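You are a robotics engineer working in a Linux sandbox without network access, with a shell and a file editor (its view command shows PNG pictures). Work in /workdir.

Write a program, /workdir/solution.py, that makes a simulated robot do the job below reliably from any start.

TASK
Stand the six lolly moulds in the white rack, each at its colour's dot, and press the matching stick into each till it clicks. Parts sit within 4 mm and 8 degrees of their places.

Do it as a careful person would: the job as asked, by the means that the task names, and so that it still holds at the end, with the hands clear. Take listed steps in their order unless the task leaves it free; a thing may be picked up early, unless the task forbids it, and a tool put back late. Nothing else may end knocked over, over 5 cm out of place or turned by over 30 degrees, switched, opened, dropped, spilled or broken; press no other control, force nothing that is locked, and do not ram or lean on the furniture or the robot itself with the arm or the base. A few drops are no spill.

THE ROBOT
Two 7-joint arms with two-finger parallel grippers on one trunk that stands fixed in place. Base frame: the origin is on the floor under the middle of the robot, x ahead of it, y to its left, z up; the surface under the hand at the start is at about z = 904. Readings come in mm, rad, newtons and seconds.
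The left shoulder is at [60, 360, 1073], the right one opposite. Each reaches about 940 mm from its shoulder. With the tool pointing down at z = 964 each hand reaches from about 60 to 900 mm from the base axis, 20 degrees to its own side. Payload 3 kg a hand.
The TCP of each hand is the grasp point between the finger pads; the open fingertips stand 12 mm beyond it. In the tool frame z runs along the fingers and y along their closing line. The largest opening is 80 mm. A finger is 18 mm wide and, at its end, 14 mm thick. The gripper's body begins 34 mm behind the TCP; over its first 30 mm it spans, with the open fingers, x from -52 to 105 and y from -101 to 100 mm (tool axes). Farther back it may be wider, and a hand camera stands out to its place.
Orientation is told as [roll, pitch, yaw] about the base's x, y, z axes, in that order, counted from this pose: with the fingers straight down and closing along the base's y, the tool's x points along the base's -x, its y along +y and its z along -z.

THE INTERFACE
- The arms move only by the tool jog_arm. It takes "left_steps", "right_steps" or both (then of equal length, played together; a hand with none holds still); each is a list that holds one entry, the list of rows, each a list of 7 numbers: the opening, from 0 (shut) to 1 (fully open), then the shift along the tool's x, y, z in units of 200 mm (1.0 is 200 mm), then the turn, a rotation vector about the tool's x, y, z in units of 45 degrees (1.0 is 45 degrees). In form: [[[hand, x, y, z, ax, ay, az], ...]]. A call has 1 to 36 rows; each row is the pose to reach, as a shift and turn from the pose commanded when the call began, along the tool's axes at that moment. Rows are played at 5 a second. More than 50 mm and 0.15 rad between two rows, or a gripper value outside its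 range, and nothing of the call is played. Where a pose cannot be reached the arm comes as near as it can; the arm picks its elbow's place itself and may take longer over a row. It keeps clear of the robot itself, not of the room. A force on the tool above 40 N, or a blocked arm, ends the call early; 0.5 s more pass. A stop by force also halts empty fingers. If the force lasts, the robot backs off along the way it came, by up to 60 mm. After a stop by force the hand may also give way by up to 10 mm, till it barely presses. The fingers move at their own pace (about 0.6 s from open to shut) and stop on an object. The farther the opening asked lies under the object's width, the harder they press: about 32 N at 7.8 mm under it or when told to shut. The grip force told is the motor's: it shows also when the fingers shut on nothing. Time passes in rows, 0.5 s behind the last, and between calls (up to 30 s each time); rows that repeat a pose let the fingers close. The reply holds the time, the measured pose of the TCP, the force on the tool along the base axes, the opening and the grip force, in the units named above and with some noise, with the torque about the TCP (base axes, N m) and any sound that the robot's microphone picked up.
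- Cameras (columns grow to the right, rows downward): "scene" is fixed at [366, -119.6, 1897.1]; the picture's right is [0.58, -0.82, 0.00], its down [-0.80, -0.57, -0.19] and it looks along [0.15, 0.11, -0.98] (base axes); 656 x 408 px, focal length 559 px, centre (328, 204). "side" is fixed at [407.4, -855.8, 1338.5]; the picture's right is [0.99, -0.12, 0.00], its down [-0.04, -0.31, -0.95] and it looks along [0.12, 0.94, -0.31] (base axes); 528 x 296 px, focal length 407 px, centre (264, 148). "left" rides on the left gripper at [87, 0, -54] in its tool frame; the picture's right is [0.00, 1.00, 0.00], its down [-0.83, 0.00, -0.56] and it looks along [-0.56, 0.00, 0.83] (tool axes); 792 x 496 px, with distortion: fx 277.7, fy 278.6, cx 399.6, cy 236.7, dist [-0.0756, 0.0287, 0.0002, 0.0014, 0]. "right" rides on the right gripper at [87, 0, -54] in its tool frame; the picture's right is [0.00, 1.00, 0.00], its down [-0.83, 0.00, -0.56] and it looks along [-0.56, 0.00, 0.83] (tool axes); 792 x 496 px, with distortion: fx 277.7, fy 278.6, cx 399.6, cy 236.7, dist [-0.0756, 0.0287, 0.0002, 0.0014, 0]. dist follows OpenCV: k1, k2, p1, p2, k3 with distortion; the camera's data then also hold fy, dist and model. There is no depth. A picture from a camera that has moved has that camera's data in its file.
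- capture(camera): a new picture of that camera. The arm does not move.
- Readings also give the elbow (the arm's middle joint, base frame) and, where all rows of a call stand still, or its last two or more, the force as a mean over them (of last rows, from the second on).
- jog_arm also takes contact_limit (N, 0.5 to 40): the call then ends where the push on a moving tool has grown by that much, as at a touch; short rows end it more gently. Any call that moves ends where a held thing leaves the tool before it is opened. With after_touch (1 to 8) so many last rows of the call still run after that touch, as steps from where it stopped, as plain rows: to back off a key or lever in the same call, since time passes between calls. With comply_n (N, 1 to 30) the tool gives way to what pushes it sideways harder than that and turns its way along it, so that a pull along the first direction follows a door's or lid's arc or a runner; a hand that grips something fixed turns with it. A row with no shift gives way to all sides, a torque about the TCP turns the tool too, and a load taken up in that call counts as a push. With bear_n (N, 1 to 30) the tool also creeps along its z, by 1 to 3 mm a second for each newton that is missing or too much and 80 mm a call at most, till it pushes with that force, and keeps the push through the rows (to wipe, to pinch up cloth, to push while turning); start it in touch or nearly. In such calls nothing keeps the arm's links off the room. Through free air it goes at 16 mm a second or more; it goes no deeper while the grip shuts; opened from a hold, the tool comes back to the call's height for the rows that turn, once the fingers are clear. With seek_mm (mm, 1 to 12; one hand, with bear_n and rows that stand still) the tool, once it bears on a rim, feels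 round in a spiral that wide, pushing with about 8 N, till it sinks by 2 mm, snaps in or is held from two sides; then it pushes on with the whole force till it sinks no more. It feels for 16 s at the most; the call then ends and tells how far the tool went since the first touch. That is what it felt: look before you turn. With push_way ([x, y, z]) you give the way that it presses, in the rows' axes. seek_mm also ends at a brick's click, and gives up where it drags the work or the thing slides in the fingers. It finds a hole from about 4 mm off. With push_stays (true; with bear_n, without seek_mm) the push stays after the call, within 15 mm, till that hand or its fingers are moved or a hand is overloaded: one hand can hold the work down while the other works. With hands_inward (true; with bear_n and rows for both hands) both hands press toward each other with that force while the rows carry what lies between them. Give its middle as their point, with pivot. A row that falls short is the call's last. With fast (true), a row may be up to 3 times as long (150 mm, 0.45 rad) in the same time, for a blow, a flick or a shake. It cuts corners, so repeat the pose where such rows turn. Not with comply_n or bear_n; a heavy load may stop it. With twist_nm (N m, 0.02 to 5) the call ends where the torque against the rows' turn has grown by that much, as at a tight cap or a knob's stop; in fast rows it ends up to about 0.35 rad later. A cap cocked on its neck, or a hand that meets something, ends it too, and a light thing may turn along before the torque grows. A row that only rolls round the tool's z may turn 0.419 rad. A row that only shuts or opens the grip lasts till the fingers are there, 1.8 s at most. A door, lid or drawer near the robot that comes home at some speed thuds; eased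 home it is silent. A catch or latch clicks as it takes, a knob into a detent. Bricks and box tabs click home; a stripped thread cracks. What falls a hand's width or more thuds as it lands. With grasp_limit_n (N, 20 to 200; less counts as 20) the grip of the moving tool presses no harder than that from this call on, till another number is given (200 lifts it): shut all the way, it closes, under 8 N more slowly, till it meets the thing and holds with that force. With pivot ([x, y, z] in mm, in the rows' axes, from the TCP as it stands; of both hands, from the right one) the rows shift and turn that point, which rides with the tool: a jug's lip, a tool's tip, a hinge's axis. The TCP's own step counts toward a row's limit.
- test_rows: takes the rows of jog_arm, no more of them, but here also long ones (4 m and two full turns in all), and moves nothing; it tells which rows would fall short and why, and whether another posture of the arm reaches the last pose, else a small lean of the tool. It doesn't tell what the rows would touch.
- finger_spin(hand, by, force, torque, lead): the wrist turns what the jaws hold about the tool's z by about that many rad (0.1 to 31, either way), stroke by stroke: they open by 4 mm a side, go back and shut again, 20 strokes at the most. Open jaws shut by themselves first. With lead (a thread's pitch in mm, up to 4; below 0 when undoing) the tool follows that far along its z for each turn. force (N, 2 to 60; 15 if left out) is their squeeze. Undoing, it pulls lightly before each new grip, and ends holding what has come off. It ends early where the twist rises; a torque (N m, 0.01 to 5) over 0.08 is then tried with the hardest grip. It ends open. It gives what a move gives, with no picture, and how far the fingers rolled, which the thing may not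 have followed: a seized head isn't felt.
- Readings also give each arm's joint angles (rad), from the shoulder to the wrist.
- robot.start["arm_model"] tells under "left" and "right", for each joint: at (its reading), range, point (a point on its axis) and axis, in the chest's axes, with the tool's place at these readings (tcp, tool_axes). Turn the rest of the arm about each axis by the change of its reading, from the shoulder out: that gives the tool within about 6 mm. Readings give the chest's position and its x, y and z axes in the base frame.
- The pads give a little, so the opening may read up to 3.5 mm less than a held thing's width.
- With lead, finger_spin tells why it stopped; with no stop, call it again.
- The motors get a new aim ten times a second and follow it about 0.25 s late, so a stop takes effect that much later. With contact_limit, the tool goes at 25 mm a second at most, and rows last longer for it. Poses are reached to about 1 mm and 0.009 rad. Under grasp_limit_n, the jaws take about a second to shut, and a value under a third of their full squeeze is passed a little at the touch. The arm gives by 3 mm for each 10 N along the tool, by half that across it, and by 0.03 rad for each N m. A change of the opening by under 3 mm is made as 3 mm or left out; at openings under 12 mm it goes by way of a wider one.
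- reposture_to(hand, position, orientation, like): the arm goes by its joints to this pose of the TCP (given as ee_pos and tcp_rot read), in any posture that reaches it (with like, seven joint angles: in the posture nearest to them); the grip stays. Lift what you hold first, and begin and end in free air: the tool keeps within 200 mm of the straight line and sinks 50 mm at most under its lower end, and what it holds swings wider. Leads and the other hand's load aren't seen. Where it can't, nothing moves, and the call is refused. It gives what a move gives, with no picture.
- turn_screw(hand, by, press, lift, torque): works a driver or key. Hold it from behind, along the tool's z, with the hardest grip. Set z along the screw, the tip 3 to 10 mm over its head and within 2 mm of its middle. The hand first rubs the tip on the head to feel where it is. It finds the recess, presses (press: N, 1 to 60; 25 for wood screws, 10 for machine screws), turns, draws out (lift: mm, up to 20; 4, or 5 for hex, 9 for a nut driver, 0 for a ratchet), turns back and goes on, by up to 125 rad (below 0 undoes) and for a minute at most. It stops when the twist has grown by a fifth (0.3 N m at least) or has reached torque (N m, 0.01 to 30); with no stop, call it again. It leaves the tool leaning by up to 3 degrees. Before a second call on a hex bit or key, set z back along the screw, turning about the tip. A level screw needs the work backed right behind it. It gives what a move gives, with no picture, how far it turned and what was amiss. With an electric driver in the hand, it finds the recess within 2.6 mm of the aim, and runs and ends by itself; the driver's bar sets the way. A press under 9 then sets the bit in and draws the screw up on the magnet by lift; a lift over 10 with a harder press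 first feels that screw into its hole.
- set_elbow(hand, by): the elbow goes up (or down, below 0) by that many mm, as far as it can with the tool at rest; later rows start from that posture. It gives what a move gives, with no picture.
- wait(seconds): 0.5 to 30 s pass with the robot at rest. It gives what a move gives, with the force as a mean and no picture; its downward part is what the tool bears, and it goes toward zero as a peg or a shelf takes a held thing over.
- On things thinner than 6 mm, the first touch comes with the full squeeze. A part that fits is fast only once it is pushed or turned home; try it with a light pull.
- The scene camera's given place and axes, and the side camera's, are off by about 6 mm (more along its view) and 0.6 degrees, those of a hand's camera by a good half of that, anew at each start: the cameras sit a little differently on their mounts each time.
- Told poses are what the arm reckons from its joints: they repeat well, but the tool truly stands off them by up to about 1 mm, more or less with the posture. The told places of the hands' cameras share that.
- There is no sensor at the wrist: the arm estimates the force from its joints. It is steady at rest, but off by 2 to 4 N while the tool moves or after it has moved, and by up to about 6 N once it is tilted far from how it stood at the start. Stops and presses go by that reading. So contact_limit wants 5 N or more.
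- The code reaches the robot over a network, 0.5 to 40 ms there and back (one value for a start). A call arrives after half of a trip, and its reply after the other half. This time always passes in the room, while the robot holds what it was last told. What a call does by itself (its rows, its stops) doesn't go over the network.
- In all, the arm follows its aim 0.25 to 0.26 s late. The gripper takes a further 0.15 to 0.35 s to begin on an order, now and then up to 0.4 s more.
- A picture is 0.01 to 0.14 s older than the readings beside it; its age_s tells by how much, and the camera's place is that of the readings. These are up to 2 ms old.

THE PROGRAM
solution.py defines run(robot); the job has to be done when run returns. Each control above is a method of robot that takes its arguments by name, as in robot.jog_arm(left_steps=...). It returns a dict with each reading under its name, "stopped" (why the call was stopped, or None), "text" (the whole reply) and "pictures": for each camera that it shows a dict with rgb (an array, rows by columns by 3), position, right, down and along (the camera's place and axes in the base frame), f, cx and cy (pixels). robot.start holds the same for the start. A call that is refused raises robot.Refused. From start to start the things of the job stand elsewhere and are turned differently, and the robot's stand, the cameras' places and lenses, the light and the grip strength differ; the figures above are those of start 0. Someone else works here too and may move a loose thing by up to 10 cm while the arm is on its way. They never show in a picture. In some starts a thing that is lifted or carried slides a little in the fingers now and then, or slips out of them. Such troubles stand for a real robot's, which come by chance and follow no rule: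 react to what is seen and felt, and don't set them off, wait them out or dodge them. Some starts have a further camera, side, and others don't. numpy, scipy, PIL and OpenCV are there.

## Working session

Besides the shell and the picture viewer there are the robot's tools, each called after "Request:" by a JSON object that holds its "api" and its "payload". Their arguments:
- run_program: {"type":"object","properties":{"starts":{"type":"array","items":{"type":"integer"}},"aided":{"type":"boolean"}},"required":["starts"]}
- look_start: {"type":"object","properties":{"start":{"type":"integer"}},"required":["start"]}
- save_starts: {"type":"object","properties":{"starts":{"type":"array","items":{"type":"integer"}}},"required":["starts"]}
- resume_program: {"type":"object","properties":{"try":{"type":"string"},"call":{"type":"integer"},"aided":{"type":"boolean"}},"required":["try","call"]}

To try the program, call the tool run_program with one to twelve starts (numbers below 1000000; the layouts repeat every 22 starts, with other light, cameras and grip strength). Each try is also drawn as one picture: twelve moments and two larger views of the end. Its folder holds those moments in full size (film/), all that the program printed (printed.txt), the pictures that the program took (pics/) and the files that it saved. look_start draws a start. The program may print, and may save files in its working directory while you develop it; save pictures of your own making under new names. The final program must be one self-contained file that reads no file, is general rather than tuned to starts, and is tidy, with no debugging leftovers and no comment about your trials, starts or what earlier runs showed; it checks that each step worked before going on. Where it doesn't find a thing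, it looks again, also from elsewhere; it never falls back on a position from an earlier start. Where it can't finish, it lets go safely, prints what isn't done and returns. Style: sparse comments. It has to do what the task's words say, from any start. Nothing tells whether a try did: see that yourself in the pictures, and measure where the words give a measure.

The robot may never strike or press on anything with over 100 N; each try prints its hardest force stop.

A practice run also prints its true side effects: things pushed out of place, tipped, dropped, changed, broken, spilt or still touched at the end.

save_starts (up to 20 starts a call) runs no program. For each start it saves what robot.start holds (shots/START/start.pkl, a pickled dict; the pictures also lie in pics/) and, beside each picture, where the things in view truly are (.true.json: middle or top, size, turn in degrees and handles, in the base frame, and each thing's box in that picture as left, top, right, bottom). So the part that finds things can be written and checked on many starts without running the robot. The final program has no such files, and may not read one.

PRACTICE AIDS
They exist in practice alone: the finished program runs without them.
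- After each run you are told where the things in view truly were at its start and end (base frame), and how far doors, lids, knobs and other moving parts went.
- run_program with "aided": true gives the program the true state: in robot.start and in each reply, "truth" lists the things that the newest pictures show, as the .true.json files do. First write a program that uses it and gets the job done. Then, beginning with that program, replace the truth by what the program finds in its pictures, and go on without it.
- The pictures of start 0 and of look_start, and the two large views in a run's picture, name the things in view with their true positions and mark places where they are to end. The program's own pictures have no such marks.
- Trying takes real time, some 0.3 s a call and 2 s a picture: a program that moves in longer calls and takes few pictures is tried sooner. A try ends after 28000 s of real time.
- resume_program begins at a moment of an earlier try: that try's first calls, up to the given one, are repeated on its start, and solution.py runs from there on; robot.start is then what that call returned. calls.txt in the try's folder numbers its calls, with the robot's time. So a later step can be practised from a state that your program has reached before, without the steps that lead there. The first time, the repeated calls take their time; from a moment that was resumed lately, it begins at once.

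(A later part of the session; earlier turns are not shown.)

```bash
cd /workdir && cat src/d_arm.py src/e_motion.py
```

```text
# ---------------------------------------------------------------- arms

def to_swing(T):
    """A tool pose as position, lean (a level rotation vector) and yaw."""
    q = Rotation.from_matrix(T[..., :3, :3].reshape(-1, 3, 3) @ TOOL_DOWN).as_quat(canonical=True)
    yaw = 2 * np.arctan2(q[:, 2], q[:, 3])
    lean = (Rotation.from_quat(q) * Rotation.from_rotvec(-yaw[:, None] * EZ)).as_rotvec()
    return np.concatenate([T[..., :3, 3], np.c_[lean[:, :2], yaw].reshape(T.shape[:-2] + (3,))], -1)


def from_swing(s):
    return pose(s[..., :3], turn(s[..., 3:] * (1, 1, 0)) @ turn(s[..., 3:] * EZ) @ TOOL_DOWN)


def limb(a, b, radius, side, width=0):
    half = np.array([width / 2, 0, norm(b - a) / 2])
    return Solids(pose((a + b + side * width) / 2, frame(b - a, side))[None], half[None], np.array([radius]))


class Arm:
    """An arm's kinematics; `track` moves the joints as little as possible, as the robot does."""

    def __init__(self, model, chest):
        self.at = np.array(model['at'])
        self.low, self.high = np.array(model['range']).T
        self.points = p = apply(chest, model['point'])
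        self.axes = a = unit(model['axis']) @ chest[:3, :3].T
        self.tool = chest @ pose(model['tcp'], frame(model['tool_axes'][2], model['tool_axes'][0]))
        self.twists = np.zeros((7, 4, 4))
        self.twists[:, :3, :3], self.twists[:, :3, 3] = np.cross(np.eye(3), a[:, None]), np.cross(p, a)
        self.side = np.sign(p[0, 1])
        flange, forearm = apply(self.tool, (0, 0, -207)), a[4] * np.sign(a[4] @ (p[3] - p[4]))
        self.limbs = ((2, limb(p[1], p[3], 68.0, a[3])), (4, limb(p[3], p[4], 62.0, a[5])),
                      (4, limb(p[4] + 170 * forearm, p[4], 48.0, -self.side * a[5], 82)),
                      (5, limb(p[4], flange, 52.0, a[5])),
                      (5, limb(flange, apply(self.tool, (0, 0, -245)), 48.0, a[5])))
        self.home = pose((330, 430 * self.side, COUNTER_HEIGHT + 290), TOOL_DOWN)
        self.rest = np.array([0, 0, 0, 2, 0, 1.4, 0])
        self.rest = self.reach(self.home[None], self.rest)[0][0]

    def frames(self, q):
        angle = (q - self.at)[..., None, None]
        F = np.eye(4) + np.sin(angle) * self.twists + (1 - np.cos(angle)) * (self.twists @ self.twists)
        for j in range(1, 7):
            F[..., j, :, :] = F[..., j - 1, :, :] @ F[..., j, :, :]
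        return F

    def forward(self, q):
        return self.frames(q)[..., 6, :, :] @ self.tool

    def solids(self, q):
        F = self.frames(q)
        return sum((solid.at(F[..., j, :, :]) for j, solid in self.limbs), boxes())

    def step(self, q, goal):
        """The joints after one step toward the goal, and the error (mm) before it."""
        F = self.frames(q)
        T = F[..., 6, :, :] @ self.tool
        axes = (F[..., :3, :3] @ self.axes[..., None])[..., 0]
        points = (F[..., :3, :3] @ self.points[..., None])[..., 0] + F[..., :3, 3]
        J = np.concatenate([np.cross(axes, T[..., None, :3, 3] - points) / 300, axes], -1)
        error = np.concatenate([(goal[..., :3, 3] - T[..., :3, 3]) / 300,
                                np.cross(T[..., :3, :3], goal[..., :3, :3], axis=-2).sum(-1) / 2], -1)
        change = J @ np.linalg.solve(np.swapaxes(J, -1, -2) @ J + 1e-3 * np.eye(6), error[..., None])
        return q + np.clip(change[..., 0], -0.5, 0.5), 300 * norm(error)

    def track(self, q, poses):
        """Joints and their strain along ways of poses (way, step, 4, 4)."""
        q, joints, misses = np.broadcast_to(q, poses.shape[:-3] + (7,)), [], []
        for k in range(poses.shape[-3]):
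            for _ in range(3):
                q, miss = self.step(q, poses[..., k, :, :])
            joints.append(q)
            misses.append(miss)
        joints = np.stack(joints, -2)
        return joints, np.where(np.stack(misses, -1) < 3, self.strain(joints), np.inf)

    def strain(self, q):
        """Zero well inside the joints' ranges, infinite at their ends and with the arm stretched."""
        room = np.minimum(q - self.low, self.high - q) - 0.08
        room[..., 3] = np.minimum(room[..., 3], q[..., 3] - 0.62)
        return np.where(room.min(-1) > 0, (np.maximum(1 - room / 0.45, 0) ** 2).sum(-1), np.inf)

    def swing(self, T):
        """The swing of a pose, with the yaw that keeps the last joint in its range."""
        s = to_swing(T)
        out = s[..., :2] - self.points[0, :2]
        middle = np.arctan2(out[..., 1], out[..., 0]) - (
            self.low[6] + self.high[6]) / 2 * np.sign(self.axes[6] @ self.tool[:3, 2])
        s[..., 5] = middle + (s[..., 5] - middle + np.pi) % (2 * np.pi) - np.pi
        return s

    def reach(self, goals, q):
        """Joints and strain at each goal, going there directly from the posture q."""
        start, end = self.swing(self.forward(q)), self.swing(goals)
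        for s in np.linspace(0, 1, 8)[1:]:
            q = self.step(np.broadcast_to(q, (len(goals), 7)), from_swing(start + s * (end - start)))[0]
        q, strain = self.track(q, goals[:, None])
        return q[:, 0], strain[:, 0]
# ---------------------------------------------------------------- moving

class Trouble(Exception):
    """A step that did not work out."""


def effort(swings):
    """Rows needed between neighbouring swings at full speed."""
    steps = np.diff(swings, axis=-2)
    return np.maximum(norm(steps[..., :3]) / 44, norm(steps[..., 3:]) / 0.13)


def curve(controls, t):
    t = np.asarray(t)[:, None]
    return np.hstack([(1 - t) ** 3, 3 * t * (1 - t) ** 2, 3 * t * t * (1 - t), t ** 3]) @ controls


def paced(swings, speed):
    """Poses for the rows along a way, starting and ending gently."""
    along = np.r_[0, np.cumsum(effort(swings) / speed + 1e-9)]
    count = int(np.ceil(along[-1] + 1.3))
    steps = np.minimum(1, 0.36 * np.minimum(np.arange(count) + 1, count - np.arange(count)) + 0.02)
    marks = np.cumsum(steps) / steps.sum() * along[-1]
    return from_swing(np.column_stack([np.interp(marks, along, column) for column in swings.T]))


class Body:
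    """The robot's arms and cameras."""

    def __init__(self, robot):
        self.robot, self.state = robot, robot.start
        self.mounts = {name: Mount() for name in HANDS + ('scene', 'side')}
        chest = pose(self.state['chest position'], frame(self.state['chest axes'][2], self.state['chest axes'][0]))
        self.arms = {hand: Arm(self.state['arm_model'][hand], chest) for hand in HANDS}
        self.opening = dict.fromkeys(HANDS, 80.0)
        self.aims = {hand: self.tool(hand) for hand in HANDS}
        self.random = np.random.default_rng(0)

    def tool(self, hand):
        R = Rotation.from_euler('xyz', self.state[hand + '_tcp_rot']).as_matrix() @ TOOL_DOWN
        return pose(self.state[hand + '_ee_pos'], R)

    def joints(self, hand):
        return np.array(self.state[hand + '_joint angles'])

    def gap(self, hand):
        return float(self.state[hand + '_finger_gap'])

    def solids(self, hand):
        return self.arms[hand].solids(self.joints(hand)) + gripper(self.gap(hand)).at(self.tool(hand))

    def view(self, camera, picture):
        robot = sum((self.solids(hand) for hand in HANDS if hand != camera), boxes())
        return View(camera, picture, self.mounts[camera], robot, self.gap(camera) if camera in HANDS else 0)

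    def look(self, camera):
        view = self.view(camera, self.robot.capture(camera=camera)['pictures'][camera])
        if camera in HANDS:
            self.aims[camera] = view.tool
        return view

    def play(self, hand, poses, opening=None, **options):
        """Go through the poses; returns why the move stopped early, if it did."""
        if opening is not None:
            self.opening[hand] = float(np.clip(opening, 0, 80))
        for rows in np.array_split(poses, -(-len(poses) // 36)):
            steps = inv(self.aims[hand]) @ rows
            steps = np.c_[np.full(len(rows), self.opening[hand] / 80), steps[:, :3, 3] / 200,
                          rotvec(steps[:, :3, :3]) / (np.pi / 4)]
            try:
                self.state = self.robot.jog_arm(**{hand + '_steps': [steps.tolist()]}, **options)
            except self.robot.Refused as refusal:
                raise Trouble('a move was refused: %s' % refusal)
            distance, angle = apart(self.tool(hand), rows[-1])
            followed = not self.state['stopped'] and distance < 12 and angle < 0.05
            self.aims[hand] = rows[-1] if followed else self.tool(hand)
            if self.state['stopped']:
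                return self.state['stopped']
        return None

    def slide(self, hand, goal, speed=0.4, **options):
        way = to_swing(blend(self.aims[hand], goal, np.linspace(0, 1, 12)))
        way[:, 5] = np.unwrap(way[:, 5])
        return self.play(hand, paced(way, speed), **options)

    def descend(self, hand, goal, force):
        """Line up over the goal and sink to it slowly, stopping at a touch of this force."""
        drop = self.aims[hand][2, 3] - goal[2, 3]
        return self.play(hand, raised(goal, np.linspace(drop, 0, int(abs(drop) // 12) + 3)[1:]), contact_limit=force)

    def grip(self, hand, opening):
        self.play(hand, self.aims[hand][None], opening)

    def route(self, hand, q, goal, carried, world):
        """A free, smooth way from the posture q to the goal: its swings and the joints at its end."""
        arm = self.arms[hand]
        start, end = arm.swing(arm.forward(q)), arm.swing(goal)
        for count, spread in ((40, 1.0), (160, 1.8)):
            ends = np.tile(end, (count, 1))
            ends[count * 3 // 4:, 5] -= 2 * np.pi * np.sign(end[5] - start[5]) * (abs(end[5] - start[5]) > 1.5)
            controls = start + np.linspace(0, 1, 4)[:, None] * (ends - start)[:, None]
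            inner, chance = controls[1:, 1:3], self.random.random((6, count - 1, 2))
            inner[..., :3] += (np.stack([start, end])[:, :3] - inner[..., :3]) * chance[0, ..., None]
            inner[..., 3:] += (np.stack([start, end])[:, 3:] - inner[..., 3:]) * (chance[1, ..., None] * 2 - 1)
            inner[..., 0] -= 150 * spread * chance[2] ** 2
            inner[..., 1] += 50 * spread * (chance[3] - chance[4])
            inner[..., 2] += 110 * spread * (chance[5] - 0.1)
            length = effort(curve(controls, np.linspace(0, 1, 20))).sum(-1)
            swings = curve(controls, np.linspace(0, 1, int(np.clip(2 * length[0], 12, 60))))
            poses = from_swing(swings)
            joints, strain = arm.track(q, poses)
            strain[:, :2] = np.minimum(strain[:, :2], 2)
            cost = length + 4 * strain.max(1) + 4 * strain[:, -1]
            good = np.isfinite(cost)
            if good.any():
                room = np.minimum(carried.at(poses[good]).clearance(world, 30),
                                  arm.solids(joints[good]).clearance(world, 30))
                least = np.minimum(8, np.minimum(room[:, 0], np.maximum(room[:, -1], 3)) - 1)
                cost[good] += np.where(room.min(1) > least, 25 * ((1 - room / 30) ** 2).mean(1)
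                                       + 25 * (1 - room.min(1) / 30), np.inf)
                best = cost.argmin()
                if np.isfinite(cost[best]):
                    return curve(controls[best], np.linspace(0, 1, 80)), joints[best, -1]
        return None

    def follow(self, hand, way, speed, opening=None):
        poses = paced(way, speed)
        stopped = self.play(hand, poses, opening)
        distance, angle = apart(self.tool(hand), poses[-1])
        if stopped or distance > 8 or angle > 0.06:
            raise Trouble('the %s hand did not arrive: %s' % (hand, stopped))

    def travel(self, hand, goal, world):
        """Take the empty hand to the goal and open it; false if there is no free way."""
        way = self.route(hand, self.joints(hand), goal, gripper(80), world)
        if way is not None:
            self.follow(hand, way[0], 1.0, 80)
        return way is not None
```

```bash
cd /workdir && cat src/f_plan.py; cat dev/x_survey.py dev/fake.py dev/data.py dev/t_plan.py dev/t_loc.py
```

```text
# ---------------------------------------------------------------- planning

REGRASP = 3.0
Pick = collections.namedtuple('Pick', 'cost hand tool slant hold width opening')
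Put = collections.namedtuple('Put', 'cost tool final')


def crowding(room, least, ample):
    return np.where(room < least, np.inf, (1 - room / ample) ** 2)


def withdrawn(tool, height, slant=0.0):
    """The tool lifted by this height; with a slant it also backs off along its axis after the first 14 mm."""
    back = -tool[..., :3, 2] * (1, 1, 0) / np.maximum(-tool[..., 2, 2, None], 0.7)
    return shifted(raised(tool, height), slant * np.maximum(np.asarray(height) - 14, 0)[..., None] * back)


def clear_height(tool, slant, carried, world):
    """The least height above the tool pose at which the hand and its load are well clear."""
    heights = np.arange(35, 150, 6)
    return heights[np.argmax(carried.at(withdrawn(tool, heights, slant)).clearance(world, 18) - 0.06 * heights)]


class Planner:
    """Rates holds, and chains them by way of stops on the free counter where one hold won't do."""

    def __init__(self, scene, arms, random):
        self.scene, self.arms, self.random, self.tables = scene, arms, random, {}

    def rate(self, part, tools, openings, extra=0.0, slant=0.0):
        """For each hand the cost of coming down to each of the tool poses."""
        surfaces, obstacles, cases = self.scene.surfaces(), self.scene.obstacles(part), tools.shape[:-2]
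        tools, openings = tools.reshape(-1, 4, 4), np.broadcast_to(openings, cases).ravel()
        tilt = np.arccos(np.clip(-tools[:, 2, 2], -1, 1))
        costs = np.broadcast_to(extra, (2,) + cases).reshape(2, -1) + np.where(tilt < 1.4, tilt ** 2, np.inf)
        live = np.flatnonzero(np.isfinite(costs.min(0)))
        costs[:, live] += crowding(gripper(openings[live]).at(tools[live]).clearance(surfaces, 4), 0.5, 4)
        room = np.full(len(tools), 12.0)
        for height in (0, 14, 32, 55, 80):
            live = np.flatnonzero(np.isfinite(costs.min(0)) & (room >= 1.5))
            lifted = withdrawn(tools[live], height, slant)
            room[live] = np.minimum(room[live], gripper(openings[live]).at(lifted).clearance(obstacles, 12))
            if slant and height > 14:
                load = part.solids().at(lifted @ inv(tools[live]))
                room[live] = np.minimum(room[live], load.clearance(obstacles, 8) + 4)
        costs += 8 * crowding(room, 1.5, 12)
        for row, arm in zip(costs, self.arms.values()):
            live, others = np.split(np.argsort(row), [min(np.isfinite(row).sum(), 1500)])
            row[others] = np.inf
            if len(live):
                way = withdrawn(tools[live, None], np.array([70, 14, 0]), slant)
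                joints, strain = arm.track(arm.reach(way[:, 0], arm.rest)[0], way)
                free = arm.solids(joints[:, :2]).clearance(surfaces + obstacles, 25).min(1)
                row[live] += 2 * strain.max(1) + 3 * crowding(free, 3, 25)
        return costs.reshape((2,) + cases)

    def rate_holds(self, part, T):
        holds = part.shape.holds
        return self.rate(part, T @ twins(holds.poses), holds.widths + SPARE).min(1)

    def stops(self, part):
        """Poses on the free counter in which the part may be put down for a new hold."""
        poses, things = [], self.scene.obstacles(part)
        R = part.shape.lying([0, 1, 2] if part.shape is MOULD else [0, 2], 30)
        for side in (-1, 0, 1):
            spots = grid(np.arange(-300, -205, 15), side * 120 + np.arange(-60, 61, 20), [0]).reshape(-1, 3)
            room = np.minimum(things.distance(apply(self.scene.kitchen, spots + 20 * EZ)), 125)
            spot = spots[np.argmax(room - 0.1 * norm(spots - (-260, side * 120, 0)))]
            lowest = (R[:, 2] @ part.shape.corners.T).min(1)
            poses.append(self.scene.kitchen @ pose(spot - np.outer(lowest, EZ), about(EZ, 10 * side) @ R))
        poses = np.vstack(poses)
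        return poses[part.shape.solids.at(poses).clearance(things, 30) > 20]

    def onward(self, part):
        """The cost of finishing from each hold in each hand, the stops, and the cost of finishing from those."""
        if part not in self.tables:
            stops, holds = self.stops(part), part.shape.holds
            costs = np.array([self.rate_holds(part, T) for T in stops]).reshape(len(stops), 2, len(holds.costs))
            held = self.rate_holds(part, self.scene.goal(part)) + holds.costs
            for _ in range(3):
                values = REGRASP + (costs + held).min((1, 2))
                held = np.minimum(held, (costs + values[:, None, None]).min(0, initial=np.inf) + holds.costs)
            self.tables[part] = held, stops, values
        return self.tables[part]

    def options(self, part, held, skews):
        """Picks with the fingers turned off the holds by the skews; as they close they turn the part."""
        holds, slant = part.shape.holds, float(part.T[2, 2] < 0.97)
        tools = twins(holds.poses) @ pose(R=turn(skews))
        skews = np.broadcast_to(np.abs(skews[..., ::2]), tools.shape[:3] + (2,))
        openings = np.minimum(holds.widths / np.cos(skews).prod(-1) + 18 * np.tan(skews).sum(-1) + SPARE, 80)
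        costs = self.rate(part, part.T @ tools, openings, held[:, None, None] + 10 * norm(skews), slant)
        order = np.argsort(costs, None)[:min(np.isfinite(costs).sum(), 1000)]
        hand, *case = np.unravel_index(order, costs.shape)
        tools, openings, twin, k = tools[tuple(case)], openings[tuple(case)], case[1], case[2]
        free = gripper(openings).at(tools).clearance(part.shape.solids, 4) > holds.margins[k] - 0.5
        return [Pick(costs.flat[order[i]], HANDS[hand[i]], part.T @ tools[i], slant, twins(holds.poses[k[i]])[twin[i]],
                     holds.widths[k[i]], openings[i]) for i in np.flatnonzero(free)[:40]]

    def picks(self, part, effort):
        """Ways to take the part, best first; with more effort also by way of stops, and with skewed fingers."""
        holds = part.shape.holds
        held = self.onward(part)[0] if effort else self.rate_holds(part, self.scene.goal(part)) + holds.costs
        picks = self.options(part, held, np.zeros((1, 1, 1, 3)))
        for _ in range(effort):
            if min((pick.cost for pick in picks), default=np.inf) < held.min() + 5:
                break
            skews = self.random.triangular(-1, 0, 1, (30, 2, len(holds.costs), 3)) * (0.6, 0.15, 0.85)
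            picks += self.options(part, held, skews)
        return sorted(picks, key=lambda pick: pick.cost)

    def puts(self, part, hand, hold, width, to_goal):
        """Ways to put the held part down, best first."""
        def rated(T, values, final):
            tools = T[:, None] @ twins(hold)
            costs = self.rate(part, tools, width + SPARE, values[:, None])[HANDS.index(hand)]
            return [Put(costs[k], tools[k], final) for k in zip(*np.nonzero(np.isfinite(costs)))]

        puts = rated(self.scene.goal(part)[None], np.zeros(1), True) if to_goal else []
        if not any(put.cost < REGRASP + 1 for put in puts):
            _, stops, values = self.onward(part)
            puts += rated(stops, np.minimum(values, 50), False)
        return sorted(puts, key=lambda put: put.cost)

    def threatened(self, part, pick):
        """Whether a part that is not yet in the rack will stand in the way of this pick once it is."""
        later = [other for other in self.scene.parts if other.colour != part.colour and not self.scene.in_place(other)]
        solids = sum((other.shape.solids.at(self.scene.goal(other)) for other in later), boxes())
        return gripper(pick.opening).at(withdrawn(pick.tool, np.array([0, 20, 40]), pick.slant)).clearance(solids, 8).min() < 6


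import pickle,time
SURVEY=[(60,148,212,0,0,-1.57),(95,90,205,0,0,0),(-25,105,215,0,0,0.95),(-190,130,250,0,0.3,0)]
def survey_goal(b,hand,K,row,world):
    arm=b.arms[hand]; s=np.array(row,float)*(1,arm.side,1,arm.side,1,arm.side)
    T=K@from_swing(s)
    back=unit((arm.points[0]-T[:3,3])*(1,1,0))
    G=np.array([shifted(T,back*d) for d in range(0,200,15)])
    q,c=arm.reach(G,arm.rest)
    ok=(c<0.8)&(np.minimum(gripper(80).at(G).clearance(world,20),arm.solids(q).clearance(world,20))>8)
    return G[ok.argmax()],ok.argmax()
def run(robot):
    b=Body(robot); shots=[]
    views=[View(n,p,b.errors) for n,p in robot.start['pictures'].items()]
    rack=find_rack(views,904); K=rack@inv(RACK_ON_BOARD)
    world=(NEIGHBOURS+HOLDERS+SURFACES+boxes((-380,260,-340,340,0,115))).at(K)
    def snap(c):
        r=robot.capture(camera=c); shots.append((c,{k:v for k,v in b.state.items() if k not in('pictures','text','arm_model')},dict(r['pictures'][c])))
    t0=time.time()
    b.travel('right',b.arms['right'].home,gripper(80),world+b.solids('left'))
    for hand,other in (HANDS,HANDS[::-1]):
        for row in (SURVEY if hand=='left' else SURVEY[::-1]):
            G,k=survey_goal(b,hand,K,row,world+b.solids(other))
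            try: b.travel(hand,G,gripper(80),world+b.solids(other)); snap(hand)
            except Trouble as e: print(row,e)
        if hand=='left':
            b.travel(hand,b.arms[hand].home,gripper(80),world+b.solids(other)); snap('scene')
    print(b.state['time'],round(time.time()-t0),time.strftime('%H:%M:%S'))
    pickle.dump(shots,open('shots.pkl','wb'))
"""Kinematic stand-in for the robot (no physics)."""
import sys,pickle,numpy as np
sys.path.insert(0,'/workdir/dev')
import lib as L
from scipy.spatial.transform import Rotation
class Fake:
    class Refused(Exception): pass
    def __init__(s,n):
        s.start=pickle.load(open(f'/workdir/shots/{n}/start.pkl','rb')); s.state=dict(s.start)
        chest=L.pose(s.start['chest position'],np.transpose(s.start['chest axes']))
        s.arms={h:L.Arm(s.start['arm_model'][h],chest) for h in L.HANDS}
        s.q={h:np.array(s.start[h+'_joint angles']) for h in L.HANDS}; s.t=0; s.calls=0
    def jog_arm(s,left_steps=None,right_steps=None,**kw):
        for h,rows in (('left',left_steps),('right',right_steps)):
            if rows is None: continue
            rows=np.array(rows[0]); assert 1<=len(rows)<=36
            a=s.arms[h]; T0=a.forward(s.q[h])
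            P=T0@L.pose(rows[:,1:4]*200,L.turn(rows[:,4:]*np.pi/4))
            PP=np.concatenate([T0[None],P]); d,w=L.apart(PP[:-1],PP[1:]); assert d.max()<50 and w.max()<.15,(d,w)
            fine=np.concatenate([L.blend(A,B,[.5,1]) for A,B in zip(PP[:-1],PP[1:])])
            q,c=a.track(s.q[h],fine); s.q[h]=q[-1]; T=a.forward(q[-1])
            s.state[h+'_ee_pos']=T[:3,3].tolist(); s.state[h+'_tcp_rot']=Rotation.from_matrix(T[:3,:3]@L.TOOL_DOWN).as_euler('xyz').tolist()
            s.state[h+'_joint angles']=q[-1].tolist(); s.state[h+'_finger_gap']=rows[-1,0]*80
            s.t+=len(rows)*.2+.5; s.calls+=1
        s.state['time']=s.t; s.state['stopped']=None
        return dict(s.state)
    def capture(s,camera): return {'pictures':{camera:s.start['pictures'][camera]}}
import sys,glob,json,pickle,time; sys.path.insert(0,'/workdir/dev')
from lib import *
from geo import BOARD,start,tile
import fake
LAY=[s for s in range(22) if s!=13]
def truth(s):
    T={}
    for f in sorted(glob.glob(f'/workdir/shots/{s}/pics/*.true.json')):
        d=json.load(open(f)); d=d if isinstance(d,list) else d.get('things',d)
        for t in d:
            w=t['name'].split()
            if w[0] in COLOURS: T[(w[-1],w[0])]=t
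    return T
def load(s):
    f=sorted(glob.glob(f'/workdir/runs/0[01][089]_start{s}/shots.pkl'))[-1]
    b=Body(fake.Fake(s)); views=[]
    for c,st,p in pickle.load(open(f,'rb')):
        b.state=st; b.robot.capture=lambda camera:{'pictures':{c:p}}
        v=b.look(c); v.state=st; v.read=b.tool(c) if c in HANDS else None; views.append(v)
    return b,views
def kitchen(s): return pose((*BOARD[s%22],904))
def wire(im,view,S,col,k=1,o=(0,0)):
    for T,h,r in zip(S.T,S.half,S.radius):
        c=np.array(list(itertools.product((-1,1),repeat=3)))*h
        P=apply(T,(c[:,None]+unit(np.random.default_rng(0).normal(size=(200,3)))*r).reshape(-1,3))
        if (view.local(P)[:,2]<10).any(): continue
        cv2.polylines(im,[cv2.convexHull(np.round((view.project(P)-o+.5)*k-.5).astype(np.int32))],True,col,1)
import sys; sys.path.insert(0,'/workdir/dev')
from data import *
np.set_printoptions(linewidth=200,suppress=True,precision=1)
POSES=pickle.load(open('/workdir/dev/poses.pkl','rb'))
def scene(s):
    sc=Scene(kitchen(s)@RACK_ON_BOARD); sc.slots=np.arange(6)[::-1]
    for p in sc.parts: p.T=POSES[s,p.shape.name,COLOURS[p.colour]].copy()
    return sc
def desc(T): 
    s=to_swing(T); return 'tilt %.0f yaw %.0f'%(np.degrees(norm(s[3:5])),np.degrees(s[5]))
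if __name__=='__main__':
  for s in map(int,sys.argv[1:]):
    b=Body(fake.Fake(s)); sc0=scene(s)
    for i,p0 in enumerate(sc0.parts):
        if p0.T[2,2]>.99: continue
        out=[]
        for mode in ('empty','full'):
            sc=scene(s); p=sc.parts[i]
            for q in sc.parts:
                if q is p: continue
                easy=q.T[2,2]>.99
                if mode=='empty' and easy and q.shape is p.shape: q.T=None
                if mode=='full' and (easy and q.shape is p.shape or q.shape is MOULD): q.T=sc.goal(q)
            P=Planner(sc,b.arms,b.random); o=P.picks(p,4)
            if not o: out.append('STUCK'); continue
            k=o[0]; ex=k.cost-P.onward(p)[0].min()
            sk=np.degrees(rotvec((inv(p.T@k.hold)@k.tool)[:3,:3]))[[2,0]].round()
            cl=gripper(k.opening).at(k.tool).clearance(sc.obstacles(p),12)
            out.append('%.0f %s %s %s w%.0f %s cl %.0f'%(ex,k.hand[0],desc(k.tool),k.hold[:3,3].round().astype(int),k.width,sk.astype(int) if sk.any() else '',cl) if ex>8 else '%.0f'%ex)
        if any(len(x)>2 for x in out): print(s,p.name,' | '.join(out),flush=True)
import sys; sys.path.insert(0,'/workdir/dev')
from data import *
np.set_printoptions(linewidth=200,suppress=True,precision=1)
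POSES=pickle.load(open('/workdir/dev/poses.pkl','rb'))
def prep(s):
    b,V=load(s); st=start(s); b.state=st
    sc=Scene(find_rack([b.view(n,p) for n,p in st['pictures'].items()])); sc.study_rack(V); return b,V,sc
if __name__=='__main__':
  E=[]
  for s in map(int,sys.argv[1:]):
    t=time.time(); b,V,sc=prep(s); sc.locate(V)
    if list(sc.slots)!=[5,4,3,2,1,0]: print(s,'slots',sc.slots)
    for p in sc.parts:
        if p.T is None: print(s,p.name,'missing'); continue
        T=POSES[s,p.shape.name,COLOURS[p.colour]]; d,a=apart(p.T,np.stack([T,T@HALF_TURN])); f=sc.fit(p,p.T,V,(.1,.1,.1,.001,.001,.001),reaches=(2,))
        E.append((*(p.T[:3,3]-T[:3,3]),np.degrees(a.min()),f.agreement*100,time.time()-t))
        if d[0]>2.2 or a.min()>.07 or f.agreement<.55: print(s,p.name,p.T[:3,3]-T[:3,3],'ang %.0f tilt %.0f/%.0f agr %.2f n %d'%(np.degrees(a.min()),np.degrees(np.arccos(p.T[2,2].clip(-1,1))),np.degrees(np.arccos(T[2,2].clip(-1,1))),f.agreement,f.seen))
  E=np.array(E); print(E.mean(0),E.std(0))
```

View /workdir/start0/pics/000_scene.png

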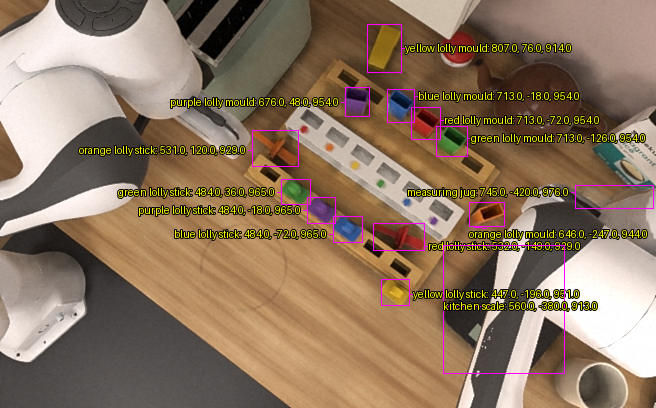

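```bash
cd /workdir && ls runs runs/* | head -80; cat dev/geo.py; cat dev/t_why.py; cat dev/t_show.py
```

```text
runs:
003_start13
004_start13
005_start10
006_start10
007_start5
008_start0
008_start1
008_start2
008_start3
008_start4
008_start5
009_start10
009_start11
009_start12
009_start2
009_start6
009_start7
009_start8
009_start9
010_start14
010_start15
010_start16
010_start17
010_start18
010_start19
010_start20
010_start21

runs/003_start13:
calls.txt
film
film.png
pics
printed.txt
shots.pkl
solution.py

runs/004_start13:
calls.txt
film
film.png
pics
printed.txt
shots.pkl
solution.py

runs/005_start10:
calls.txt
film
film.png
pics
printed.txt
shots.pkl
solution.py

runs/006_start10:
calls.txt
film
film.png
pics
printed.txt
shots.pkl
solution.py

runs/007_start5:
calls.txt
film
film.png
log.pkl
pics
printed.txt
solution.py

runs/008_start0:
calls.txt
film
film.png
pics
printed.txt
import numpy as np, cv2, pickle, json
from scipy.spatial.transform import Rotation as Rot
from scipy.optimize import least_squares
BOARD={0:(600,-45),1:(650,-95),2:(600,-45),3:(650,5),4:(650,5),5:(700,-145),6:(600,-95),7:(650,-95),8:(600,-95),9:(650,5),10:(650,-95),11:(650,-95),12:(600,-145),13:(650,5),14:(600,-95),15:(650,-145),16:(650,5),17:(650,5),18:(650,-95),19:(700,-95),20:(650,-45),21:(600,-45)}
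class Cam:
    def __init__(s,p,corr=np.zeros(6)):
        s.pic=p
        R=np.array([p['right'],p['down'],p['along']],float).T
        u,_,vt=np.linalg.svd(R); s.R0=u@vt; s.p0=np.array(p['position'],float)
        s.f=np.array([p['f'],p.get('fy',p['f'])]); s.c=np.array([p['cx'],p['cy']]); s.d=np.array(p.get('dist',np.zeros(5)),float)
        s.set(corr)
    def set(s,c):
        s.R=s.R0@Rot.from_rotvec(c[3:]).as_matrix(); s.p=s.p0+s.R0@c[:3]; return s
    def dis(s,n):
        x,y=n[...,0],n[...,1]; k1,k2,p1,p2,k3=s.d; r=x*x+y*y; g=1+r*(k1+r*(k2+r*k3))
        return np.stack([x*g+2*p1*x*y+p2*(r+2*x*x),y*g+p1*(r+2*y*y)+2*p2*x*y],-1)
    def proj(s,P):
        q=(np.asarray(P,float)-s.p)@s.R
        return s.dis(q[...,:2]/q[...,2:])*s.f+s.c
    def ray(s,uv):
        m=(np.asarray(uv,float)-s.c)/s.f; n=m.copy()
        for _ in range(20): n=n+m-s.dis(n)
        d=np.concatenate([n,np.ones(n.shape[:-1]+(1,))],-1)@s.R.T
        return d/np.linalg.norm(d,axis=-1,keepdims=True)
    def onz(s,uv,z):
        d=s.ray(uv); return s.p+d*((z-s.p[2])/d[...,2])[...,None]
def tri(os,ds):
    A=sum(np.eye(3)-np.outer(d,d) for d in ds); b=sum((np.eye(3)-np.outer(d,d))@o for o,d in zip(os,ds))
    x=np.linalg.solve(A,b); return x,[round(float(np.linalg.norm(np.cross(x-o,d))),1) for o,d in zip(os,ds)]
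def start(s): return pickle.load(open(f'/workdir/shots/{s}/start.pkl','rb'))
def tri_starts(obs):
    os=[];ds=[]
    for o in obs:
        s,u,v=o[:3]; c=Cam(start(s)['pictures'][o[3] if len(o)>3 else 'scene']); os.append(c.p-[*BOARD[s%22],0]); ds.append(c.ray([u,v]))
    x,r=tri(os,ds); return np.round(x),r
R0=np.diag([-1.,1,-1])
def tool(r,h): return np.array(r[h+'_ee_pos']),Rot.from_euler('xyz',r[h+'_tcp_rot']).as_matrix()@R0
def plane(cam,o,a,b,ar,br,k,g=10):
    A,B=np.meshgrid(np.arange(*ar,1/k),np.arange(*br,1/k))
    uv=cam.proj(o+A[...,None]*a+B[...,None]*b).astype(np.float32)
    im=cv2.remap(cam.pic['rgb'],uv[...,0],uv[...,1],cv2.INTER_CUBIC)[...,::-1].copy(); ov=im.copy()
    for x in range(-(-ar[0]//g)*g,ar[1],g):
        X=int((x-ar[0])*k); cv2.line(ov,(X,0),(X,im.shape[0]),(255,255,0),1)
    for y in range(-(-br[0]//g)*g,br[1],g):
        Y=int((y-br[0])*k); cv2.line(ov,(0,Y),(im.shape[1],Y),(255,255,0),1)
    im=cv2.addWeighted(im,.75,ov,.25,0); st=g if g*k>=35 else 2*g
    for x in range(-(-ar[0]//st)*st,ar[1],st): cv2.putText(im,str(x),(int((x-ar[0])*k)-10,12),0,.4,(0,0,255),1)
    for y in range(-(-br[0]//st)*st,br[1],st): cv2.putText(im,str(y),(0,int((y-br[0])*k)+4),0,.4,(0,0,255),1)
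    return im
def tile(ims,nc):
    h=max(i.shape[0] for i in ims); w=max(i.shape[1] for i in ims)
    W=np.zeros((h*((len(ims)+nc-1)//nc),w*nc,3),np.uint8)
    for i,c in enumerate(ims): W[i//nc*h:i//nc*h+c.shape[0],i%nc*w:i%nc*w+c.shape[1]]=c
    return W
import sys; sys.path.insert(0,'/workdir/dev')
from t_plan import *
NN='toast lever knob kettle jug jughandle mug timer teapot spout teahandle packet wall cupb shelf shelf2'.split()
def why(b,sc,p,n=3):
    G=p.shape.holds; SK=np.vstack([[0,0],SKEWS]); ang=np.radians(np.abs(SK))[:,None,None]
    tools=p.T@twins(G.poses)@pose(R=about(EZ,SK[:,0])@about(EX,SK[:,1]))[:,None,None]; sh=tools.shape[:3]
    op=np.broadcast_to(np.minimum(G.widths/np.cos(ang).prod(-1)+18*np.tan(ang).sum(-1)+SPARE,80),sh).ravel(); tools=tools.reshape(-1,4,4)
    tilt=np.degrees(np.arccos(np.clip(-tools[:,2,2],-1,1))); L=np.flatnonzero(tilt<80)
    low=gripper(op[L]).at(tools[L]).clearance(sc.surfaces(),9); L=L[low>0]; low=low[low>0]; c=gripper(op[L]).at(tools[L]).clearance(sc.obstacles(p),9)>-12; L=L[c]; low=low[c]; c=gripper(op[L]).at(tools[L]).clearance(p.solids(),3)>0; L=L[c]; low=low[c]
    N=NEIGHBOURS.at(sc.kitchen); H=HOLDERS.at(sc.kitchen)
    obs={NN[i]:Solids(N.T[i:i+1],N.half[i:i+1],N.radius[i:i+1]) for i in range(len(NN))}
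    obs.update({n:Solids(H.T[i:i+1],H.half[i:i+1],H.radius[i:i+1]) for i,n in enumerate(('sholder','mholder'))}); obs['rack']=RACK.at(sc.rack)
    obs.update({q.name:q.solids() for q in sc.parts if q is not p})
    hand=gripper(op[L,None]).at(raised(tools[L,None],np.array([0,14,32,55,80])))
    R=np.array([hand.clearance(o,12).min(1) for o in obs.values()]); names=list(obs)
    arm=[]
    for h in HANDS:
        a=b.arms[h]; q=a.reach(raised(tools[L],80),a.rest)[0]; j,st=a.track(q,raised(tools[L,None],np.array([80,40,0])))
        arm.append(np.c_[st.max(1),a.solids(j[:,::2]).clearance(sc.surfaces()+sc.obstacles(p),25).min(1)])
    arm=np.array(arm); ok=(np.isfinite(arm[...,0])&(arm[...,1]>3)).any(0)
    score=np.minimum(R.min(0),low*5)-.01*np.abs(SK[np.unravel_index(L,sh)[0]]).sum(1)
    print(p.name,np.round(p.T[:3,3]-sc.kitchen[:3,3]),'axis',p.T[:3,2].round(2))
    for sel in (ok,~ok):
      for i in [i for i in np.argsort(-score) if sel[i]][:2]:
        o=np.argsort(R[:,i])[:2]; sk,_,k=np.unravel_index(L[i],sh)
        print('    ',desc(tools[L[i]]),G.poses[k,:3,3],SK[sk],G.widths[k],'low %.1f'%low[i],*['%s %.0f'%(names[j],R[j,i]) for j in o],'arm',arm[:,i].ravel())
if __name__=='__main__':
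  for a in sys.argv[1:]:
    s,kind,col=a.split(','); s=int(s); b=Body(fake.Fake(s)); sc=scene(s); p=[q for q in sc.parts if q.name==col+' '+kind][0]
    for q in sc.parts:
        rel=apply(inv(sc.kitchen),q.T[:3,3])
        if q is not p and (q.shape is MOULD and (kind=='stick' or q.T[2,2]>.99) or kind=='stick' and q.T[2,2]>.99): q.T=sc.goal(q)
    print(s,end=' '); why(b,sc,p)
import sys; sys.path.insert(0,'/workdir/dev')
from t_find import *
def crops(V,P,r=45,k=3,colour=None,T=None,shape=None,n=9):
    out=[];o2=[]
    for v in V[:n]:
        c=v.project(np.array(P)); 
        if not v.inside(c,-10) or v.local(P)[2]<20: continue
        rr=int(np.clip(70*v.focal[0]/norm(v.local(P)),25,150)); k=135/rr
        M=np.array([[k,0,-(c[0]-rr)*k],[0,k,-(c[1]-rr)*k]])
        im=cv2.warpAffine(np.ascontiguousarray(v.rgb[...,::-1]),M,(270,270),flags=cv2.INTER_CUBIC)
        if T is not None:
            p,_=outline(v,shape.pieces,T,3)
            for q in v.project(p): cv2.circle(im,tuple(np.round(M[:,:2]@q+M[:,2]).astype(int)),0,(255,255,255),-1)
        out.append(im)
        if colour is not None: o2.append(cv2.cvtColor((cv2.warpAffine(v.tints[colour],M,(270,270))*255).astype(np.uint8),cv2.COLOR_GRAY2BGR))
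    return out,o2
if __name__=='__main__':
    rows=[]
    for a in sys.argv[1:]:
        s,kind,col=a.split(','); s=int(s); b,V,R,K,S=prep(s); tr=truth(s)[(kind,col)]
        a,m=crops(V,tr['centre'],colour=COLOURS.index(col))
        pad=lambda l:np.hstack((l+[np.zeros((270,270,3),np.uint8)]*7)[:7])
        rows+=[pad(a),pad(m)]
    cv2.imwrite('v/a.png',cv2.resize(np.vstack(rows),None,fx=.8,fy=.8,interpolation=cv2.INTER_AREA))
```

```bash
cd /workdir && cat runs/007_start5/calls.txt | head -40; cat runs/007_start5/printed.txt | head -50; grep -n "snap\|click" runs/*/printed.txt | head
```

```text
1 2.8 s jog_arm
2 4.8 s jog_arm
3 5.9 s jog_arm
4 7.4 s jog_arm
5 9.6 s jog_arm
6 12.9 s jog_arm
7 14.4 s jog_arm
8 16.3 s jog_arm
9 18.6 s jog_arm
10 20.3 s jog_arm
11 22.8 s jog_arm
12 24.3 s jog_arm
13 26.8 s jog_arm
14 28.5 s jog_arm
15 30.6 s jog_arm
16 33.3 s jog_arm
17 37.7 s jog_arm
18 39.4 s jog_arm
19 41.3 s jog_arm
20 42.6 s jog_arm
21 44.3 s jog_arm
22 46.8 s jog_arm
23 50.3 s jog_arm
24 52.9 s jog_arm
25 54.6 s jog_arm
26 56.3 s jog_arm
27 58.0 s jog_arm
28 59.7 s jog_arm
29 61.2 s reposture_to
30 62.9 s jog_arm
31 64.0 s jog_arm
32 65.1 s jog_arm
33 67.8 s reposture_to
34 71.8 s reposture_to
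35 75.0 s jog_arm
36 77.5 s jog_arm
37 80.5 s jog_arm
38 83.5 s jog_arm
39 86.8 s jog_arm
40 89.5 s jog_arm
move left [ 300  450 1200] err [-0.1  0.1 -0.1] [-0.004  0.     0.   ] None [] 3.95 2.8
move right [ 350 -300 1200] err [ 0.1  0.  -0.3] [ 0.    -0.002  0.   ] None [] 3.55 4.8
move right [ 382.4 -232.7 1097.3] err [-0.7 -0.7  0.2] [-0.003  0.007  0.   ] None [] 1.8 5.9
move right [ 445.5  -43.2 1146. ] err [0.5 0.6 1.1] [ 0.002 -0.008  0.004] None [] 3.22 7.4
move right [ 345.9 -176.  1116.4] err [-0.8 -0.4  0.3] [ 0.002 -0.005 -0.006] None [] 2.86 9.6
move right [ 320.7    8.2 1170. ] err [ 0.4  0.7 -1.2] [0.002 0.005 0.007] None [] 4.63 12.9
move right [ 472.3 -153.7 1144.9] err [-1.3 -1.   1.1] [-0.002  0.004 -0.009] None [] 3.29 14.4
move right [ 383.2   59.4 1154.8] err [-1.3  0.1 -1.4] [-0.003 -0.002  0.004] None [] 3.55 16.3
move right [ 287.9  -85.  1135.1] err [-0.2 -0.5  0.4] [0.003 0.    0.002] None [] 3.74 18.6
move right [ 287.9  -85.  1135.1] err [ 0.7 -0.1  0.6] [-0.    -0.001 -0.006] None [] 3.08 20.3
move right [ 398.6    9.  1180.8] err [ 0.   0.1 -0.7] [-0.004 -0.006 -0.001] None [] 4.29 22.8
move right [ 309.6 -186.9 1162. ] err [ 0.   0.9 -0.5] [0.003 0.009 0.006] None [] 2.87 24.3
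move right [ 318.3   71.5 1182.6] err [ 1.2 -1.1  0.6] [ 0.001 -0.001 -0.   ] None [] 4.91 26.8
move right [ 334.8   97.5 1157.5] err [-0.5 -0.3 -0.5] [ 0.004 -0.002 -0.004] None [] 2.39 28.5
move right [ 323.  -123.8 1176.6] err [0.9 0.5 1.4] [-0.001 -0.001  0.003] None [] 3.04 30.6
move right [ 458.9  -48.  1150.7] err [0.1 0.3 0.1] [ 0.001 -0.001  0.001] None [] 3.69 33.3
move right [ 445.4 -209.9 1159.2] err [-0.3 -0.1  1.3] [-0.004  0.002 -0.   ] None [] 5.3 37.7
move right [ 445.4 -209.9 1159.2] err [ 0.2 -0.1 -0.6] [-0.004  0.002 -0.002] None [] 3.04 39.4
move right [ 446.3   78.  1179.1] err [-0.4  0.1  1.5] [ 0.001 -0.003  0.007] None [] 2.55 41.3
move right [ 418.3   37.5 1127.6] err [-0.4  0.1 -0.6] [ 0.002  0.001 -0.007] None [] 1.7 42.6
move right [ 301.2 -121.6 1125.7] err [ 0.2 -0.3 -0.6] [-0.003 -0.005 -0.   ] None [] 2.1 44.3
move right [ 453.5 -121.2 1177.2] err [ 0.   0.8 -0. ] [-0.     0.001  0.003] None [] 3.4 46.8
move right [ 479.2   14.9 1110.8] err [ 0.5 -0.1 -0.6] [0.003 0.006 0.002] None [] 6.05 50.3
move right [ 419.6   55.  1125.1] err [-0.9  0.3  0.8] [-0.004 -0.004 -0.002] None [] 6.15 52.9
move right [ 397.3 -193.9 1167.2] err [-0.7 -0.8 -1.3] [ 0.007  0.002 -0.003] None [] 2.76 54.6
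move right [ 397.3 -193.9 1167.2] err [ 1.2  0.2 -0.5] [0.003 0.002 0.   ] None [] 2.95 56.3
move right [ 301.9   28.9 1114.1] err [-0.7  0.2 -1.3] [-0.006 -0.005  0.006] None [] 4.06 58.0
move right [ 400 -100 1150] err [-0.5 -1.   0.3] [ 0.002  0.005 -0.005] None [] 2.77 59.7
rep [ 0.98 -0.43 -0.37  2.29  0.1   1.27  0.57] [0.89, -0.422, -0.204, 2.293, -0.087, 1.264, 0.73] [399.8, -99.5, 1149.7] [0.002, 0.0, 0.0] 61.2 2.448955535888672 None ]
right_elbow: [37.8, -414.1, 1393.9]
chest position: [0.2, 0.1, 1073.1]
chest axes: [[1.0, 0.0001, -0.0001], [-0.0001, 1.0, 0.0], [0.0001, 0.0, 1.0]]
move right [ 400 -100 1150] err [ 0.5 -0.9  0. ] [0.002 0.    0.002] None [] 2.52 62.9
move right [ 400 -100 1100] err [-0.3  0.4  0.5] [0. 0. 0.] None [] 2.33 64.0
move right [ 400 -100 1150] err [-0.6  0.2  0.1] [0. 0. 0.] None [] 1.21 65.1
rep [ 0.38 -0.43  0.23  2.29  0.1   1.27  0.57] [1.187, -0.077, -0.429, 2.075, -0.035, 1.138, -0.728] [450.1, 0.3, 1099.8] [0.002, 0.002, 1.499] 67.8 3.436805248260498 None 
right_elbow: [111.0, -325.7, 1394.1]
chest position: [0.3, 0.3, 1073.1]
chest axes: [[1.0, 0.0, -0.0002], [0.0, 1.0, -0.0002], [0.0002, 0.0002, 1.0]]
rep [ 0.38 -0.43  0.23  2.29  0.1   1.27  2.07] [0.398, -0.641, -0.077, 2.506, 0.262, 1.201, 1.751] [399.8, -200.4, 1150.1] [0.005, 0.302, -1.501] 71.8 7.597417593002319 None 1.751]
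right_elbow: [-51.0, -413.9, 1375.0]
chest position: [0.1, -0.0, 1073.1]
chest axes: [[1.0, 0.0, 0.0], [0.0, 1.0, 0.0001], [0.0, -0.0001, 1.0]]
move right [ 300 -450 1200] err [ 1.  -0.5  0.5] [-0.005  0.005  0.003] None [] 5.32 75.0
move left [ 474.3   51.9 1174.9] err [-0.5  0.9 -0.7] [ 0.007  0.004 -0.001] None [] 3.78 77.5
move left [ 380.1  -57.4 1138.6] err [ 0.  -0.6  0.1] [-0.001 -0.003 -0.003] None [] 5.63 80.5
move left [ 339.   -70.2 1143.1] err [-0.3 -0.4  0.1] [-0.007  0.001  0.002] None [] 3.97 83.5
move left [ 449.4  -62.4 1168. ] err [ 0.6 -0.2  0.5] [ 0.005 -0.003  0.004] None [] 5.07 86.8
move left [ 358.    38.7 1155. ] err [ 0.3  0.6 -0.2] [-0.007  0.003 -0.008] None [] 3.72 89.5
move left [ 468.2   51.7 1198.6] err [-0.9  0.1  0.4] [ 0.005 -0.005  0.004] None [] 2.39 91.0
runs/003_start13/printed.txt:24:snap right 2.09 None
runs/003_start13/printed.txt:28:snap right 2.43 None
runs/003_start13/printed.txt:30:snap right 1.48 None
runs/003_start13/printed.txt:32:snap right 1.97 None
runs/003_start13/printed.txt:34:snap right 2.03 None
runs/003_start13/printed.txt:36:snap right 3.01 None
runs/003_start13/printed.txt:38:snap right 1.65 None
runs/003_start13/printed.txt:41:snap right 2.42 None
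runs/003_start13/printed.txt:44:snap left 2.27 None
runs/003_start13/printed.txt:45:snap right 1.29 None
```

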